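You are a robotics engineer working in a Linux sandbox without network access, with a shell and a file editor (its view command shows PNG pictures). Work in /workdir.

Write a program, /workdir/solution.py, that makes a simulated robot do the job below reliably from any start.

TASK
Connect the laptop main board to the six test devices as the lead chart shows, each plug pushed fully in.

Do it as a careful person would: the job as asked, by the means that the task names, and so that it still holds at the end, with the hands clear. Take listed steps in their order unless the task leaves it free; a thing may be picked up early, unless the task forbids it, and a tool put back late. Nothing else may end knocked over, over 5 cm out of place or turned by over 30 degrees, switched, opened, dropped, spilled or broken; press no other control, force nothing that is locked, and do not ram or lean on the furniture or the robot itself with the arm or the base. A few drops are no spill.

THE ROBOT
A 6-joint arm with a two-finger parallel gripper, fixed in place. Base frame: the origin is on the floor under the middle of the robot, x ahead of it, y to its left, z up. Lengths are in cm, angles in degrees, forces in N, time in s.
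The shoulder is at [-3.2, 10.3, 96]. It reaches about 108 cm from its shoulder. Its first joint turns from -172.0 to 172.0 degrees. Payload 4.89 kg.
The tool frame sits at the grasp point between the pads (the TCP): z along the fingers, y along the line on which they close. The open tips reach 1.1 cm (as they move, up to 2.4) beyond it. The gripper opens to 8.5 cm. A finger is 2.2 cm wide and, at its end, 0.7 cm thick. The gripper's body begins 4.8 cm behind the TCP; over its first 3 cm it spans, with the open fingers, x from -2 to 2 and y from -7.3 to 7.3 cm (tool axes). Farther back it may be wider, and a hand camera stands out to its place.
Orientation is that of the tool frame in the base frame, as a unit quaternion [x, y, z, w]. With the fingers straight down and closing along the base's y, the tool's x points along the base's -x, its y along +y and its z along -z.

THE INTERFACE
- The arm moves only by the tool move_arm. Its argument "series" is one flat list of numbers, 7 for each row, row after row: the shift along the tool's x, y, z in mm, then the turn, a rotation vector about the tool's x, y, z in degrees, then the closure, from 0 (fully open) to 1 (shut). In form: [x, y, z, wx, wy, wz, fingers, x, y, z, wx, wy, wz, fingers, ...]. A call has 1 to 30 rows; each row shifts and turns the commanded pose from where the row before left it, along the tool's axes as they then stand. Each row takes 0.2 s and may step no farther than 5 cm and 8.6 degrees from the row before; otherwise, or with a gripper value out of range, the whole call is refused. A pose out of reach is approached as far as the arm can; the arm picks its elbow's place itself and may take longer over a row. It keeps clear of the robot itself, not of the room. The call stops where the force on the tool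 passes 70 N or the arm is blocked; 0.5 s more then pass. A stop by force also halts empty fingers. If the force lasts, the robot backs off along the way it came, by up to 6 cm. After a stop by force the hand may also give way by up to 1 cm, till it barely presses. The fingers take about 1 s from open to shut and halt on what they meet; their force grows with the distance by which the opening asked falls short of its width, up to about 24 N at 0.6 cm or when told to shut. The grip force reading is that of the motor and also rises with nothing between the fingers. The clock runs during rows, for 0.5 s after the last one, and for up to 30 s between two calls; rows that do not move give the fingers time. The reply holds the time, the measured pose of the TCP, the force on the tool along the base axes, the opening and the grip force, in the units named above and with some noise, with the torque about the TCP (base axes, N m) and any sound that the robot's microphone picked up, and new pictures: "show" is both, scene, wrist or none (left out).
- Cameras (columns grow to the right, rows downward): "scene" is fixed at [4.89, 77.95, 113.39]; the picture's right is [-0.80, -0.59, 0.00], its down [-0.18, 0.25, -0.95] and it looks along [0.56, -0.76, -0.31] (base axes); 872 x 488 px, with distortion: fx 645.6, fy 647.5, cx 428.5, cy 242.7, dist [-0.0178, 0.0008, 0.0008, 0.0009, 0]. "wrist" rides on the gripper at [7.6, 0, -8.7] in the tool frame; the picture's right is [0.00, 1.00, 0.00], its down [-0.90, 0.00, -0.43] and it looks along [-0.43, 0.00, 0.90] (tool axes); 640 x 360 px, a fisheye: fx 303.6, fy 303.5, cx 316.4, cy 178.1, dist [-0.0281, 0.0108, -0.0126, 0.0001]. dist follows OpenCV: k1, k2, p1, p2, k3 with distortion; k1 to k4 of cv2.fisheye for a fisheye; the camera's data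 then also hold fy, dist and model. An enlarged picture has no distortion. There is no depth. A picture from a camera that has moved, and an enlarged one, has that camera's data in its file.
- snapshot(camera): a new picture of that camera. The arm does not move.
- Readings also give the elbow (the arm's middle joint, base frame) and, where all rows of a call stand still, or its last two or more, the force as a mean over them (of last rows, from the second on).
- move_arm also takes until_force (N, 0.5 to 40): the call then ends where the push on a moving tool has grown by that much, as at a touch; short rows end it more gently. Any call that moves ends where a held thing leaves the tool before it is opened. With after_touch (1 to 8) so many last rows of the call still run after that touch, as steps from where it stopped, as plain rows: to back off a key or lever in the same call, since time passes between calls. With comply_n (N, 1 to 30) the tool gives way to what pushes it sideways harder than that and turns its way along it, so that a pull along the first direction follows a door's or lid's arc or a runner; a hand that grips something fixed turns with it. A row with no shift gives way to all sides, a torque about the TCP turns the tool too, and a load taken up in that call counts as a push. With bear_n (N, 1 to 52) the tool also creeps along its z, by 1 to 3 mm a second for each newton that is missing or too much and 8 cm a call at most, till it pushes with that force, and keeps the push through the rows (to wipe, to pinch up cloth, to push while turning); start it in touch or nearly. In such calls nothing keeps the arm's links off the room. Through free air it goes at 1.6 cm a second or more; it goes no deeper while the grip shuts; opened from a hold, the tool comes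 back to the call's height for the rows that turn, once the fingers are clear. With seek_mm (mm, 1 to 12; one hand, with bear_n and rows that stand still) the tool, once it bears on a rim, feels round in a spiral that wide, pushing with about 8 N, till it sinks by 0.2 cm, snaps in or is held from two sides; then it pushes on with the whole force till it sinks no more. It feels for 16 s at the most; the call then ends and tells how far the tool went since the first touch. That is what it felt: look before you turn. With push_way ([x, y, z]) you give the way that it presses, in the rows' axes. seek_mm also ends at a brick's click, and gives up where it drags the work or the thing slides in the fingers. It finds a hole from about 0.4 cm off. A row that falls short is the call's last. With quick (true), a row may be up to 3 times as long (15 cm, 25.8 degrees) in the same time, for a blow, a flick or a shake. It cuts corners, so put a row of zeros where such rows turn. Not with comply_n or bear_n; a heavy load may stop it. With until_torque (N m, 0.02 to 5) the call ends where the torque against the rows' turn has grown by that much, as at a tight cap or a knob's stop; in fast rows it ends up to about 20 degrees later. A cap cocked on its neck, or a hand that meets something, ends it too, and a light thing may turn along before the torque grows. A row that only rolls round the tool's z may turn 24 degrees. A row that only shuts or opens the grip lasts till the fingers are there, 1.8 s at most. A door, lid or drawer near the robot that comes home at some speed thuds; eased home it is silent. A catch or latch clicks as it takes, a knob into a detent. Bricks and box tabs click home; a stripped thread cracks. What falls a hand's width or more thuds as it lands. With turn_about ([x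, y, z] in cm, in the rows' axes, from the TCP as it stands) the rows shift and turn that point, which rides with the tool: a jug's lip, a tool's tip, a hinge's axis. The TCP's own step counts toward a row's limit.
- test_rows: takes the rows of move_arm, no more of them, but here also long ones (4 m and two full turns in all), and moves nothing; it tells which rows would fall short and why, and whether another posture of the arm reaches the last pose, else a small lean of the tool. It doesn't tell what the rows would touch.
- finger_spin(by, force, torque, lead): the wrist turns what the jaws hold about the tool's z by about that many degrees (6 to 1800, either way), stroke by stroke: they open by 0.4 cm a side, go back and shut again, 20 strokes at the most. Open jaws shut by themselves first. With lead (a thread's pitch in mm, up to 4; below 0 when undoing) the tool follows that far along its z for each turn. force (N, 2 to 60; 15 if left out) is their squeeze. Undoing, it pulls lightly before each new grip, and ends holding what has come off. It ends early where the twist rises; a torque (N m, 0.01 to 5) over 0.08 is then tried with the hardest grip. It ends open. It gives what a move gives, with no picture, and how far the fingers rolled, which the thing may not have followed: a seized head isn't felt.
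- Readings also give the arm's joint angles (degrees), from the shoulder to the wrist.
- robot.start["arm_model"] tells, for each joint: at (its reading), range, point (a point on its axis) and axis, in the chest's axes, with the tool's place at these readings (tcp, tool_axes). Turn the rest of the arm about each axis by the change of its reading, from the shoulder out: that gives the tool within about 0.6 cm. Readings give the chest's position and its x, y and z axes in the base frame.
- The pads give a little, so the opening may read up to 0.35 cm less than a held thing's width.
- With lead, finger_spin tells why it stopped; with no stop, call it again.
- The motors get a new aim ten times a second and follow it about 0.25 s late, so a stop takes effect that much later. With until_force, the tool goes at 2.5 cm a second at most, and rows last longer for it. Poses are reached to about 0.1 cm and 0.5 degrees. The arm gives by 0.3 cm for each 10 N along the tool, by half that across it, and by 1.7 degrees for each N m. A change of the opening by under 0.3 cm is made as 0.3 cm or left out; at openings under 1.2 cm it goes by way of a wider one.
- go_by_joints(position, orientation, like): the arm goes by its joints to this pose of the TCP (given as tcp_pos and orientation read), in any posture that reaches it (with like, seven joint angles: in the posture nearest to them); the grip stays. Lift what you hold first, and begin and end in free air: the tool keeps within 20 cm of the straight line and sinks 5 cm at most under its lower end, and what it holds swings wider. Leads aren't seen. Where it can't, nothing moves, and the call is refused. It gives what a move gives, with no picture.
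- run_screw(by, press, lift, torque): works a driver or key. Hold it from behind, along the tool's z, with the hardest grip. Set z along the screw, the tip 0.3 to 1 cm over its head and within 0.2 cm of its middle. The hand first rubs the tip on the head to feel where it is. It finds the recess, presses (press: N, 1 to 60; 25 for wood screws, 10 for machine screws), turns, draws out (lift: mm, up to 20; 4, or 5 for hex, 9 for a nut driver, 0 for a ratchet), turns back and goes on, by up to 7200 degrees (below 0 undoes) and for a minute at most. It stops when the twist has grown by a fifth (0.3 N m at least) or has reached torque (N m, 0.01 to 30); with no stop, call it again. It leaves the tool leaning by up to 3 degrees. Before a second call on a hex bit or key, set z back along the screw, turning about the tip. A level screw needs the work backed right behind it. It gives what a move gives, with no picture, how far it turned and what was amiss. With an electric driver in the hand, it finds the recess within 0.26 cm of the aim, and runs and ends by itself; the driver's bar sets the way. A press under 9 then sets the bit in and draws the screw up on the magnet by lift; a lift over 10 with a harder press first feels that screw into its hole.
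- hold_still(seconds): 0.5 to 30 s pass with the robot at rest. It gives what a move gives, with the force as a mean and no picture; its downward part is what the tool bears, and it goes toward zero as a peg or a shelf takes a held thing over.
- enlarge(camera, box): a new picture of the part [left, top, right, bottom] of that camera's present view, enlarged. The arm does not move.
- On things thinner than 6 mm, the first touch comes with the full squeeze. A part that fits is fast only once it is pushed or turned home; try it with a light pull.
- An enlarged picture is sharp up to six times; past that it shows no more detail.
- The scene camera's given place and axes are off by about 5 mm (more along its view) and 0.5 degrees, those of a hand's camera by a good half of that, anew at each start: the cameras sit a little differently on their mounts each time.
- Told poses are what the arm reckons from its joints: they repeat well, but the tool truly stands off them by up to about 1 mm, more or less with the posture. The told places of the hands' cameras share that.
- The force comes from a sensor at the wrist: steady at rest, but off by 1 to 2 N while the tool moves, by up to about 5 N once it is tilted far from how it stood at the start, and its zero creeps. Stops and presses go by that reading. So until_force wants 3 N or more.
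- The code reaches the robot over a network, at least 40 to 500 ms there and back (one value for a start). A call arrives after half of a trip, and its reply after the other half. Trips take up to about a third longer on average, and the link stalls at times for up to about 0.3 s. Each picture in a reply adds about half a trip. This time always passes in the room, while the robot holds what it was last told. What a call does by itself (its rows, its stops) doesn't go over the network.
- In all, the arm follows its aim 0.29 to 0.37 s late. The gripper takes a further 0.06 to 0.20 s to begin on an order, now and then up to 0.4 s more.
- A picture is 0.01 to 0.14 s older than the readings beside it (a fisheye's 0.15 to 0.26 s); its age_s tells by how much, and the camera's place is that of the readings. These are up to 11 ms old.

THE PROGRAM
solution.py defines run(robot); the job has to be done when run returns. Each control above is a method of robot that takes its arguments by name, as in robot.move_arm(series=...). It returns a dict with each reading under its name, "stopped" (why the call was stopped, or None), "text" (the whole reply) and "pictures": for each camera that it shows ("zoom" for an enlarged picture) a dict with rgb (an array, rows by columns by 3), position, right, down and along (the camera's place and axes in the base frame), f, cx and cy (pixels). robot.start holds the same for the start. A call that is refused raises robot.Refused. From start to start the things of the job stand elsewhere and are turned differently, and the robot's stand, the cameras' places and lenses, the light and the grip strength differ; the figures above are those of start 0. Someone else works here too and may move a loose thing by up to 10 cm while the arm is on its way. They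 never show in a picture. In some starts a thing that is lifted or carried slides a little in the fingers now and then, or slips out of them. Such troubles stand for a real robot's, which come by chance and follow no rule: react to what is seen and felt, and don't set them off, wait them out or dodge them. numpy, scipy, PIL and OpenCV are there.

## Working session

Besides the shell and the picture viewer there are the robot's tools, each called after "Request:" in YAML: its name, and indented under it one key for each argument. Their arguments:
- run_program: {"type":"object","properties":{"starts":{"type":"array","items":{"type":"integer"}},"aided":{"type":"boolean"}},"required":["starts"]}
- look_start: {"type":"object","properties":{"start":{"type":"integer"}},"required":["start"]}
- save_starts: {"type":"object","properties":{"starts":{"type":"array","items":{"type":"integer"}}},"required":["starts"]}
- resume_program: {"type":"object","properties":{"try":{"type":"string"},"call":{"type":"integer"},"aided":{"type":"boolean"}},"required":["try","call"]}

Start 0 reads:
time_s: 0.0
tcp_pos: [35.23, 44.02, 108.56]
orientation: [0.0, 1.0, 0.0, 0.0]
force: [0.0, 0.0, 0.0]
torque: [0.0, 0.0, 0.0]
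width: 8.52
finger_force: 0.1
joint angles: [41.7, 3.1, 0.0, 95.2, 98.4, 90.0, 41.7]
elbow: [7.29, 2.1, 138.4]
chest position: [0.01, -0.01, 96.0]
chest axes: [[1.0, -0.0004, 0.0], [0.0004, 1.0, 0.0], [0.0, 0.0, 1.0]]
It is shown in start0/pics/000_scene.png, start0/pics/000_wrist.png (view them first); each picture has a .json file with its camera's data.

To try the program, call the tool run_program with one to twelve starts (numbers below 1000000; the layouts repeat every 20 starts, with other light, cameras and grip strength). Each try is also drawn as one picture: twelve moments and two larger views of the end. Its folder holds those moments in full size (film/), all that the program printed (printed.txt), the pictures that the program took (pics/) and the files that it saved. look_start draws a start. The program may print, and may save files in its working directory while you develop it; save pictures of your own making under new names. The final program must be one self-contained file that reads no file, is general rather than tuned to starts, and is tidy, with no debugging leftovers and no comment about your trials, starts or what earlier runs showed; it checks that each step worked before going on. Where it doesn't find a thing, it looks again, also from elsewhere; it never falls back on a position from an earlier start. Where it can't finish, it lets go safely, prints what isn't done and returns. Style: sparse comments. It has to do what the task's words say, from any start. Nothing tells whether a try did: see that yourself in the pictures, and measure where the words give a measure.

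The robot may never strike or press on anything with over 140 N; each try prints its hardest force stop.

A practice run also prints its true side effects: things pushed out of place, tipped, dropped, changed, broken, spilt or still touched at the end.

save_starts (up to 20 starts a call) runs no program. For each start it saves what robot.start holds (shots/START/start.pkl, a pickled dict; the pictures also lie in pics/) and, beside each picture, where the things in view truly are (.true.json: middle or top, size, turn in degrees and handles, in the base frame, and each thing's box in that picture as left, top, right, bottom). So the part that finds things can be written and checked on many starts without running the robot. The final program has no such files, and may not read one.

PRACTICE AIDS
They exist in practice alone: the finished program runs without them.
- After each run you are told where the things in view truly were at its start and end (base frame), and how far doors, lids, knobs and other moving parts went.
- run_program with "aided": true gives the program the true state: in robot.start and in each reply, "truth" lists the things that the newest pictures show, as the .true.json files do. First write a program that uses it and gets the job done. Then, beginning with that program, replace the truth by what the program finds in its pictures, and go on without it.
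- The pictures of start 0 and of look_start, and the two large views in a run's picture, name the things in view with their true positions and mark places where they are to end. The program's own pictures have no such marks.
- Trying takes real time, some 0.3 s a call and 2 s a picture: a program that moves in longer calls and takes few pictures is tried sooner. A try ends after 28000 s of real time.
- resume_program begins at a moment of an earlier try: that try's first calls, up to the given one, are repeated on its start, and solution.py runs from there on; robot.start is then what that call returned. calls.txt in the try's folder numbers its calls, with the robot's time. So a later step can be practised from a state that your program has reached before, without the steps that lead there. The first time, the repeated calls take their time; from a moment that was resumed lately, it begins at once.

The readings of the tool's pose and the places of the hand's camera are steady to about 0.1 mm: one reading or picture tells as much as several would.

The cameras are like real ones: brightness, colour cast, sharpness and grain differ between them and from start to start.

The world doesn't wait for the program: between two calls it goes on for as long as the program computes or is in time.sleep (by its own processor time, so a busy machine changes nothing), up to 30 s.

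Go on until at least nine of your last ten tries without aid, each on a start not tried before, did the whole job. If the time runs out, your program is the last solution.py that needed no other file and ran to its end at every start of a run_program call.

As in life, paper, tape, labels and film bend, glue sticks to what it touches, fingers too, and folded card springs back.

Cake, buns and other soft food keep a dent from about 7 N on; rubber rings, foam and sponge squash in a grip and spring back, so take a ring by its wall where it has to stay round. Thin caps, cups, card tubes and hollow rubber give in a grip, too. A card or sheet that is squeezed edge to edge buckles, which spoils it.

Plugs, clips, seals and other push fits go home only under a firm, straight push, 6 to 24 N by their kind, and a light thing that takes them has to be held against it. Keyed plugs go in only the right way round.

```bash
cd /workdir; ls -laR . | head -50; cat start0/pics/*.json; nproc; free -g; python3 -c "import cv2, scipy, numpy; print(cv2.__version__, scipy.__version__, numpy.__version__)"
```

```text
.:
total 16
drwxr-xr-x  4 agent agent 4096 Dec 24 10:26 .
drwxr-xr-x 22 root  root  4096 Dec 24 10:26 ..
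drwxr-xr-x  2 agent agent 4096 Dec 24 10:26 pics
drwxr-xr-x  3 agent agent 4096 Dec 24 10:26 start0

./pics:
total 8
drwxr-xr-x 2 agent agent 4096 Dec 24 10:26 .
drwxr-xr-x 4 agent agent 4096 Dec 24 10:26 ..

./start0:
total 12
drwxr-xr-x 3 agent agent 4096 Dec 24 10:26 .
drwxr-xr-x 4 agent agent 4096 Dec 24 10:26 ..
drwxr-xr-x 2 agent agent 4096 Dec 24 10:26 pics

./start0/pics:
total 856
drwxr-xr-x 2 agent agent   4096 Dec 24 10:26 .
drwxr-xr-x 3 agent agent   4096 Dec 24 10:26 ..
-rw-r--r-- 1 agent agent    274 Jan  1  1970 000_scene.json
-rw-r--r-- 1 agent agent 581113 Jan  1  1970 000_scene.png
-rw-r--r-- 1 agent agent    272 Jan  1  1970 000_wrist.json
-rw-r--r-- 1 agent agent 276204 Jan  1  1970 000_wrist.png
{"position": [4.89, 77.95, 113.39], "right": [-0.8046, -0.5938, 0.0], "down": [-0.1848, 0.2505, -0.9503], "along": [0.5643, -0.7646, -0.3113], "f": 645.6, "cx": 428.5, "cy": 242.7, "fy": 647.5, "dist": [-0.0178, 0.0008, 0.0008, 0.0009, 0], "model": "radial", "age_s": 0.107}{"position": [27.61, 44.05, 117.25], "right": [0.0012, 1.0, -0.0012], "down": [0.9022, -0.0006, 0.4312], "along": [0.4312, -0.0016, -0.9022], "f": 303.6, "cx": 316.4, "cy": 178.1, "fy": 303.5, "dist": [-0.0281, 0.0108, -0.0126, 0.0001], "model": "fisheye", "age_s": 0.167}2
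               total        used        free      shared  buff/cache   available
Mem:               3           0           3           0           0           3
Swap:              0           0           0
4.12.0 1.16.1 2.3.5
```

View /workdir/start0/pics/000_scene.png

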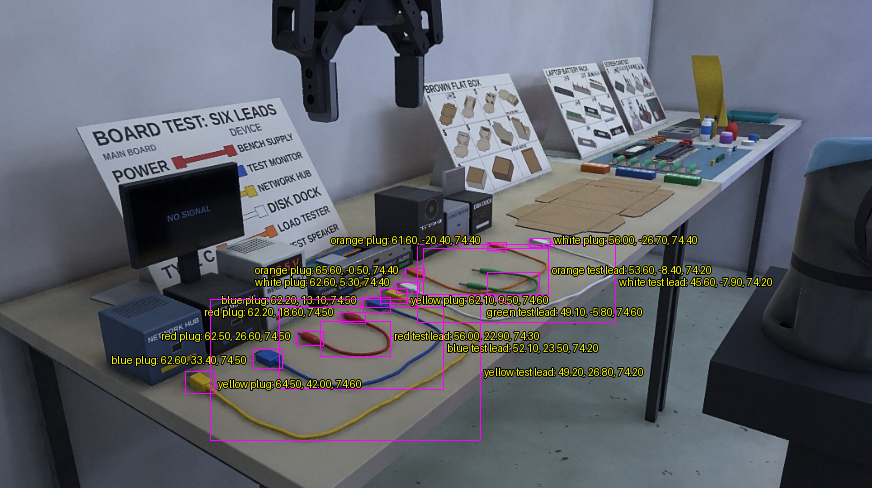

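View /workdir/start0/pics/000_wrist.png

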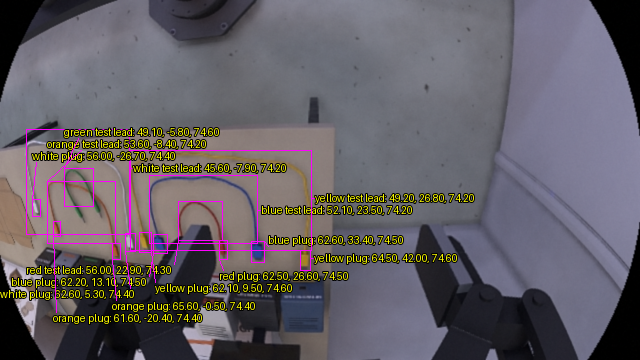

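Request:
save_starts:
  starts: [0,1,2,3,4,5,6,7,8,9,10,11,12,13,14,15,16,17,18,19]

```text
shots/0: start.pkl, pics/000_scene.true.json, pics/000_wrist.true.json
shots/1: start.pkl, pics/000_scene.true.json, pics/000_wrist.true.json
shots/2: start.pkl, pics/000_scene.true.json, pics/000_wrist.true.json
shots/3: start.pkl, pics/000_scene.true.json, pics/000_wrist.true.json
shots/4: start.pkl, pics/000_scene.true.json, pics/000_wrist.true.json
shots/5: start.pkl, pics/000_scene.true.json, pics/000_wrist.true.json
shots/6: start.pkl, pics/000_scene.true.json, pics/000_wrist.true.json
shots/7: start.pkl, pics/000_scene.true.json, pics/000_wrist.true.json
shots/8: start.pkl, pics/000_scene.true.json, pics/000_wrist.true.json
shots/9: start.pkl, pics/000_scene.true.json, pics/000_wrist.true.json
shots/10: start.pkl, pics/000_scene.true.json, pics/000_wrist.true.json
shots/11: start.pkl, pics/000_scene.true.json, pics/000_wrist.true.json
shots/12: start.pkl, pics/000_scene.true.json, pics/000_wrist.true.json
shots/13: start.pkl, pics/000_scene.true.json, pics/000_wrist.true.json
shots/14: start.pkl, pics/000_scene.true.json, pics/000_wrist.true.json
shots/15: start.pkl, pics/000_scene.true.json, pics/000_wrist.true.json
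shots/16: start.pkl, pics/000_scene.true.json, pics/000_wrist.true.json
shots/17: start.pkl, pics/000_scene.true.json, pics/000_wrist.true.json
shots/18: start.pkl, pics/000_scene.true.json, pics/000_wrist.true.json
shots/19: start.pkl, pics/000_scene.true.json, pics/000_wrist.true.json
```

```bash
cd /workdir; ls -R shots/0; cat shots/0/pics/000_scene.true.json; echo; python3 -c "
import pickle
d=pickle.load(open('shots/0/start.pkl','rb'))
for k,v in d.items():
    if k=='pictures':
        for c,p in v.items(): print(c,{a:(b if a!='rgb' else b.shape) for a,b in p.items()})
    else: print(k,v)
"; pip list 2>/dev/null
```

```text
shots/0:
pics
start.pkl

shots/0/pics:
000_scene.json
000_scene.png
000_scene.true.json
000_wrist.json
000_wrist.png
000_wrist.true.json
{"time_s": 0.0, "things": [{"name": "red test lead", "centre": [56.0, 22.9, 74.3], "corners": [[60.2, 18.7, 74.5], [60.4, 26.7, 74.5], [54.0, 25.3, 74.2], [53.6, 20.9, 74.2]], "top_z": 74.5, "box": [320, 321, 390, 356]}, {"name": "red plug", "centre": [62.2, 18.6, 74.5], "size": [1.1, 1.1, 4.6], "yaw": -92.0, "tilt": 90, "foot_top_z": [74.0, 75.1], "box": [340, 312, 365, 323]}, {"name": "red plug", "centre": [62.5, 26.6, 74.5], "size": [1.1, 1.1, 4.6], "yaw": -92.0, "tilt": 90, "foot_top_z": [74.0, 75.1], "box": [297, 331, 323, 345]}, {"name": "blue test lead", "centre": [52.1, 23.5, 74.2], "corners": [[49.6, 15.0, 74.2], [60.2, 13.1, 74.5], [60.6, 33.4, 74.5], [50.4, 32.3, 74.2]], "top_z": 74.5, "box": [279, 307, 443, 389]}, {"name": "blue plug", "centre": [62.2, 13.1, 74.5], "size": [2.0, 1.1, 4.5], "yaw": -91.0, "tilt": 90, "foot_top_z": [74.0, 75.1], "box": [363, 297, 390, 312]}, {"name": "blue plug", "centre": [62.6, 33.4, 74.5], "size": [2.0, 1.1, 4.5], "yaw": -91.0, "tilt": 90, "foot_top_z": [74.0, 75.1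], "box": [253, 349, 282, 368]}, {"name": "yellow test lead", "centre": [49.2, 26.8, 74.2], "corners": [[59.8, 9.6, 74.6], [62.2, 42.1, 74.6], [47.1, 41.6, 74.2], [45.7, 11.7, 74.2]], "top_z": 74.6, "box": [210, 299, 480, 440]}, {"name": "yellow plug", "centre": [62.1, 9.5, 74.6], "size": [1.4, 1.3, 4.9], "yaw": -94.0, "tilt": 90, "foot_top_z": [74.0, 75.3], "box": [380, 288, 407, 303]}, {"name": "yellow plug", "centre": [64.5, 42.0, 74.6], "size": [1.4, 1.3, 4.9], "yaw": -94.0, "tilt": 90, "foot_top_z": [74.0, 75.3], "box": [185, 371, 214, 393]}, {"name": "white test lead", "centre": [45.6, -7.9, 74.2], "corners": [[54.0, -26.3, 74.4], [60.6, 5.7, 74.4], [46.4, 7.6, 74.2], [39.5, -21.7, 74.2]], "top_z": 74.4, "box": [417, 244, 615, 322]}, {"name": "white plug", "centre": [62.6, 5.3, 74.4], "size": [1.6, 0.9, 4.5], "yaw": -102.0, "tilt": 90, "foot_top_z": [74.0, 74.9], "box": [396, 282, 419, 293]}, {"name": "white plug", "centre": [56.0, -26.7, 74.4], "size": [1.6, 0.9, 4.5], "yaw": -102.0, "tilt": 90, "foot_top_z": [74.0, 74.9], "box": [529, 238, 550, 247]}, {"name": "orange test lead", "centre": [53.6, -8.4, 74.2], "corners": [[59.7, -20.0, 74.4], [63.7, -0.1, 74.4], [53.5, 0.6, 74.2], [49.7, -16.8, 74.2]], "top_z": 74.4, "box": [423, 248, 548, 294]}, {"name": "orange plug", "centre": [65.6, -0.5, 74.4], "size": [1.3, 0.8, 4.2], "yaw": -101.0, "tilt": 90, "foot_top_z": [74.0, 74.8], "box": [405, 268, 424, 278]}, {"name": "orange plug", "centre": [61.6, -20.4, 74.4], "size": [1.3, 0.8, 4.2], "yaw": -101.0, "tilt": 90, "foot_top_z": [74.0, 74.8], "box": [487, 242, 506, 250]}, {"name": "green test lead", "centre": [49.1, -5.8, 74.6], "corners": [[48.1, -8.8, 74.6], [54.1, -8.5, 74.5], [52.3, -1.4, 74.6], [46.4, -4.1, 74.5]], "top_z": 74.7, "box": [487, 272, 539, 294]}]}
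stopped None
text time_s: 0.0
tcp_pos: [35.23, 44.02, 108.56]
orientation: [0.0, 1.0, 0.0, 0.0]
force: [0.0, 0.0, 0.0]
torque: [0.0, 0.0, 0.0]
width: 8.52
finger_force: 0.1
joint angles: [41.7, 3.1, 0.0, 95.2, 98.4, 90.0, 41.7]
elbow: [7.29, 2.1, 138.4]
chest position: [0.01, -0.01, 96.0]
chest axes: [[1.0, -0.0004, 0.0], [0.0004, 1.0, 0.0], [0.0, 0.0, 1.0]]
time_s 0.0
tcp_pos [35.23, 44.02, 108.56]
orientation [0.0, 1.0, 0.0, 0.0]
force [0.0, 0.0, 0.0]
torque [0.0, 0.0, 0.0]
width 8.52
finger_force 0.1
joint angles [41.7, 3.1, 0.0, 95.2, 98.4, 90.0, 41.7]
elbow [7.29, 2.1, 138.4]
chest position [0.01, -0.01, 96.0]
chest axes [[1.0, -0.0004, 0.0], [0.0004, 1.0, 0.0], [0.0, 0.0, 1.0]]
scene {'position': array([  4.89,  77.95, 113.39]), 'right': array([-0.8046, -0.5938,  0.    ]), 'down': array([-0.1848,  0.2505, -0.9503]), 'along': array([ 0.5643, -0.7646, -0.3113]), 'f': 645.6, 'cx': 428.5, 'cy': 242.7, 'fy': 647.5, 'dist': array([-0.0178,  0.0008,  0.0008,  0.0009,  0.    ]), 'model': 'radial', 'age_s': 0.107, 'rgb': (488, 872, 3)}
wrist {'position': array([ 27.61,  44.05, 117.25]), 'right': array([ 0.0012,  1.    , -0.0012]), 'down': array([ 9.022e-01, -6.000e-04,  4.312e-01]), 'along': array([ 0.4312, -0.0016, -0.9022]), 'f': 303.6, 'cx': 316.4, 'cy': 178.1, 'fy': 303.5, 'dist': array([-0.0281,  0.0108, -0.0126,  0.0001]), 'model': 'fisheye', 'age_s': 0.167, 'rgb': (360, 640, 3)}
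arm_model {'at': [41.74, 3.14, 0.0, 95.21, 98.36, 90.01, 41.71], 'range': [[-170.0, 170.0], [-95.0, 112.0], [0.0, 0.0], [2.0, 164.0], [-66.0, 273.0], [-170.0, 170.0], [-175.0, 175.0]], 'point': [[6.0, 0.0, 0.0], [-3.19, 10.3, 0.0], [-3.19, 10.3, 0.0], [7.27, 2.07, 42.44], [36.21, 27.89, 36.75], [27.76, 37.37, 36.75], [35.22, 44.03, 26.75]], 'axis': [[0.0, 0.0, 1.0], [-0.6657, 0.7462, 0.0], [0.0, 0.0, 0.0], [-0.6657, 0.7462, 0.0], [0.6657, -0.7462, 0.0], [-0.7462, -0.6657, -0.0003], [0.0003, 0.0001, -1.0]], 'slides': [False, False, False, False, False, False, False], 'tcp': [35.23, 44.03, 12.55], 'tool_axes': [[-1.0, -0.0004, -0.0003], [-0.0004, 1.0, 0.0001], [0.0003, 0.0001, -1.0]]}
```

View /workdir/shots/0/pics/000_scene.png

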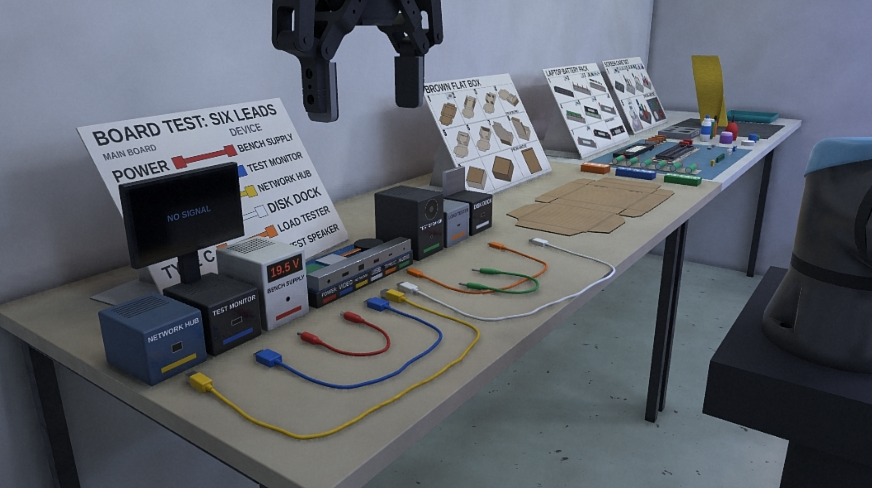

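```bash
cd /workdir; mkdir -p v; python3 -c "
import cv2,numpy as np
for k in range(0,20,4):
    ims=[cv2.imread(f'shots/{i}/pics/000_scene.png') for i in range(k,k+4)]
    print([i.shape for i in ims])
    ims=[cv2.resize(i,(872,488)) for i in ims]
    cv2.imwrite(f'v/m{k}.png',np.vstack([np.hstack(ims[:2]),np.hstack(ims[2:])]))
"
python3 -c "
import pickle,json
import numpy as np
np.set_printoptions(precision=2,suppress=True)
for i in range(20):
    d=pickle.load(open(f'shots/{i}/start.pkl','rb'))
    print(i,d['tcp_pos'],d['orientation'],d['chest position'],d['pictures']['scene']['position'],d['pictures']['scene']['along'],d['pictures']['scene']['f'],d['pictures']['wrist']['f'],d['pictures']['wrist']['position'],d['joint angles'])
"
```

```text
[(488, 872, 3), (488, 872, 3), (488, 872, 3), (488, 872, 3)]
[(488, 872, 3), (488, 872, 3), (488, 872, 3), (488, 872, 3)]
[(488, 872, 3), (488, 872, 3), (488, 872, 3), (488, 872, 3)]
[(488, 872, 3), (488, 872, 3), (488, 872, 3), (488, 872, 3)]
[(488, 872, 3), (488, 872, 3), (488, 872, 3), (488, 872, 3)]
0 [35.23, 44.02, 108.56] [0.0, 1.0, 0.0, 0.0] [0.01, -0.01, 96.0] [  4.89  77.95 113.39] [ 0.56 -0.76 -0.31] 645.6 303.6 [ 27.61  44.05 117.25] [41.7, 3.1, 0.0, 95.2, 98.4, 90.0, 41.7]
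1 [57.97, 20.15, 100.0] [0.0, 1.0, 0.0, 0.0] [0.0, 0.0, 96.0] [ 52.45 -68.51 138.06] [ 0.21  0.77 -0.6 ] 550.5 303.6 [ 50.33  20.18 108.61] [7.3, 10.0, 0.0, 100.4, 110.4, 90.0, 7.3]
2 [41.12, 29.12, 110.2] [0.0, 1.0, 0.0, 0.001] [0.02, 0.0, 96.02] [ 41.46  64.29 153.63] [ 0.21 -0.59 -0.78] 552.5 303.6 [ 33.51  29.14 118.88] [22.6, -7.4, 0.0, 102.9, 95.6, 90.0, 22.6]
3 [62.78, -11.7, 104.35] [0.0, 1.0, 0.0, 0.0] [-0.01, 0.0, 96.0] [ 42.08  79.21 138.56] [ 0.21 -0.76 -0.61] 550.5 303.6 [ 55.22 -11.71 113.08] [-25.0, 11.3, 0.0, 92.2, 103.4, 90.0, -25.0]
4 [36.94, 46.88, 104.63] [0.0, 1.0, 0.0, 0.0] [0.0, -0.0, 96.02] [ 53.64 -57.14 138.15] [ 0.1   0.79 -0.61] 525.7 303.6 [ 29.41  46.87 113.29] [42.8, 8.7, 0.0, 94.8, 103.5, 90.0, 42.7]
5 [53.95, 20.05, 108.91] [0.0, 1.0, 0.0, 0.0] [0.01, -0.01, 95.99] [ 14.71 -23.57 155.1 ] [ 0.54  0.45 -0.71] 645.6 303.6 [ 46.25  20.04 117.6 ] [7.7, 1.9, 0.0, 96.0, 97.9, 90.0, 7.7]
6 [52.78, 31.91, 109.81] [0.0, 1.0, 0.0, 0.001] [0.0, 0.0, 96.0] [ 65.45 -60.08 138.11] [ 0.1  0.8 -0.6] 518.7 303.6 [ 45.11  31.95 118.51] [20.6, 8.1, 0.0, 87.9, 96.1, 90.0, 20.7]
7 [54.71, 32.93, 101.51] [-0.001, 1.0, 0.0, 0.002] [-0.01, -0.0, 96.0] [ 15.14 -59.37 122.92] [ 0.53  0.74 -0.42] 601.0 303.6 [ 47.    32.94 110.19] [20.9, 13.3, 0.0, 94.1, 107.5, 90.1, 20.8]
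8 [46.08, -11.22, 102.05] [0.001, 1.0, 0.0, 0.001] [-0.01, -0.01, 96.0] [ 54.63 -67.06 134.2 ] [ 0.23  0.79 -0.57] 538.2 303.6 [ 38.42 -11.16 110.73] [-34.4, -11.0, 0.0, 118.0, 107.1, 90.0, -34.3]
9 [60.38, -4.11, 100.11] [0.0, 1.0, 0.0, 0.0] [0.01, 0.0, 96.0] [ 31.41  75.11 147.43] [ 0.34 -0.63 -0.7 ] 550.0 303.6 [ 52.75  -4.18 108.82] [-18.6, 8.3, 0.0, 102.1, 110.5, 90.0, -18.6]
10 [61.09, -12.11, 110.06] [0.0, 1.0, 0.0, 0.0] [-0.01, 0.01, 95.99] [ 22.69 -55.09 113.29] [ 0.57  0.75 -0.34] 639.5 303.6 [ 53.43 -12.07 118.76] [-26.1, 7.8, 0.0, 87.8, 95.6, 90.0, -26.1]
11 [46.81, 24.93, 105.25] [0.0, 1.0, 0.0, 0.0] [-0.02, 0.01, 95.99] [ 20.94 -65.13 106.83] [ 0.54  0.8  -0.24] 635.8 303.6 [ 39.15  24.9  113.97] [15.2, -3.1, 0.0, 106.3, 103.3, 90.0, 15.1]
12 [28.64, 34.27, 104.39] [0.001, 1.0, 0.0, -0.001] [0.01, 0.01, 96.01] [ 21.81 -56.52 143.48] [ 0.51  0.63 -0.58] 645.6 303.6 [ 21.04  34.3  113.12] [37.5, -12.7, 0.0, 115.8, 103.0, 89.9, 37.6]
13 [46.57, -16.47, 108.95] [0.0, 1.0, -0.001, 0.0] [0.0, -0.01, 95.99] [ 17.12 -51.81 111.9 ] [ 0.59  0.75 -0.31] 645.6 303.6 [ 38.89 -16.5  117.66] [-39.9, -9.8, 0.0, 106.8, 97.0, 90.0, -39.9]
14 [43.12, -16.45, 104.17] [-0.001, 1.0, 0.0, 0.0] [-0.0, 0.0, 96.0] [ 18.95 -61.85 110.01] [ 0.43  0.86 -0.27] 642.7 303.6 [ 35.48 -16.41 112.86] [-43.2, -13.4, 0.0, 116.6, 103.2, 90.0, -43.2]
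15 [45.58, 26.15, 107.37] [0.0, 1.0, 0.0, 0.0] [-0.01, 0.01, 95.99] [ 46.93 -48.44 141.18] [ 0.35  0.7  -0.62] 540.9 303.6 [ 37.91  26.14 116.08] [17.1, -4.2, 0.0, 104.2, 100.0, 90.0, 17.1]
16 [54.89, 11.44, 100.78] [0.0, 1.0, 0.0, 0.0] [-0.01, 0.01, 95.99] [ 22.38 -41.4  132.96] [ 0.43  0.71 -0.56] 542.6 303.6 [ 47.23  11.36 109.51] [-2.3, 2.1, 0.0, 108.0, 110.1, 90.0, -2.3]
17 [30.7, 30.6, 99.54] [0.001, 1.0, 0.0, 0.0] [-0.01, 0.0, 95.99] [ 30.73  72.56 137.03] [ 0.38 -0.73 -0.57] 575.0 303.6 [ 23.07  30.65 108.23] [31.2, -13.3, 0.0, 123.6, 110.3, 90.0, 31.3]
18 [28.09, 35.76, 102.75] [-0.001, 1.0, 0.0, -0.001] [0.0, 0.01, 96.02] [ 63.01 -75.86 142.1 ] [ 0.09  0.8  -0.59] 581.1 303.6 [ 20.41  35.78 111.43] [39.7, -10.6, 0.0, 116.6, 105.9, 90.0, 39.6]
19 [57.7, 18.29, 103.75] [0.0, 1.0, 0.0, 0.0] [-0.0, 0.01, 95.99] [ 39.94 -64.56 111.85] [ 0.43  0.85 -0.29] 625.2 303.6 [ 50.06  18.24 112.46] [5.4, 7.2, 0.0, 97.9, 105.1, 90.0, 5.4]
```

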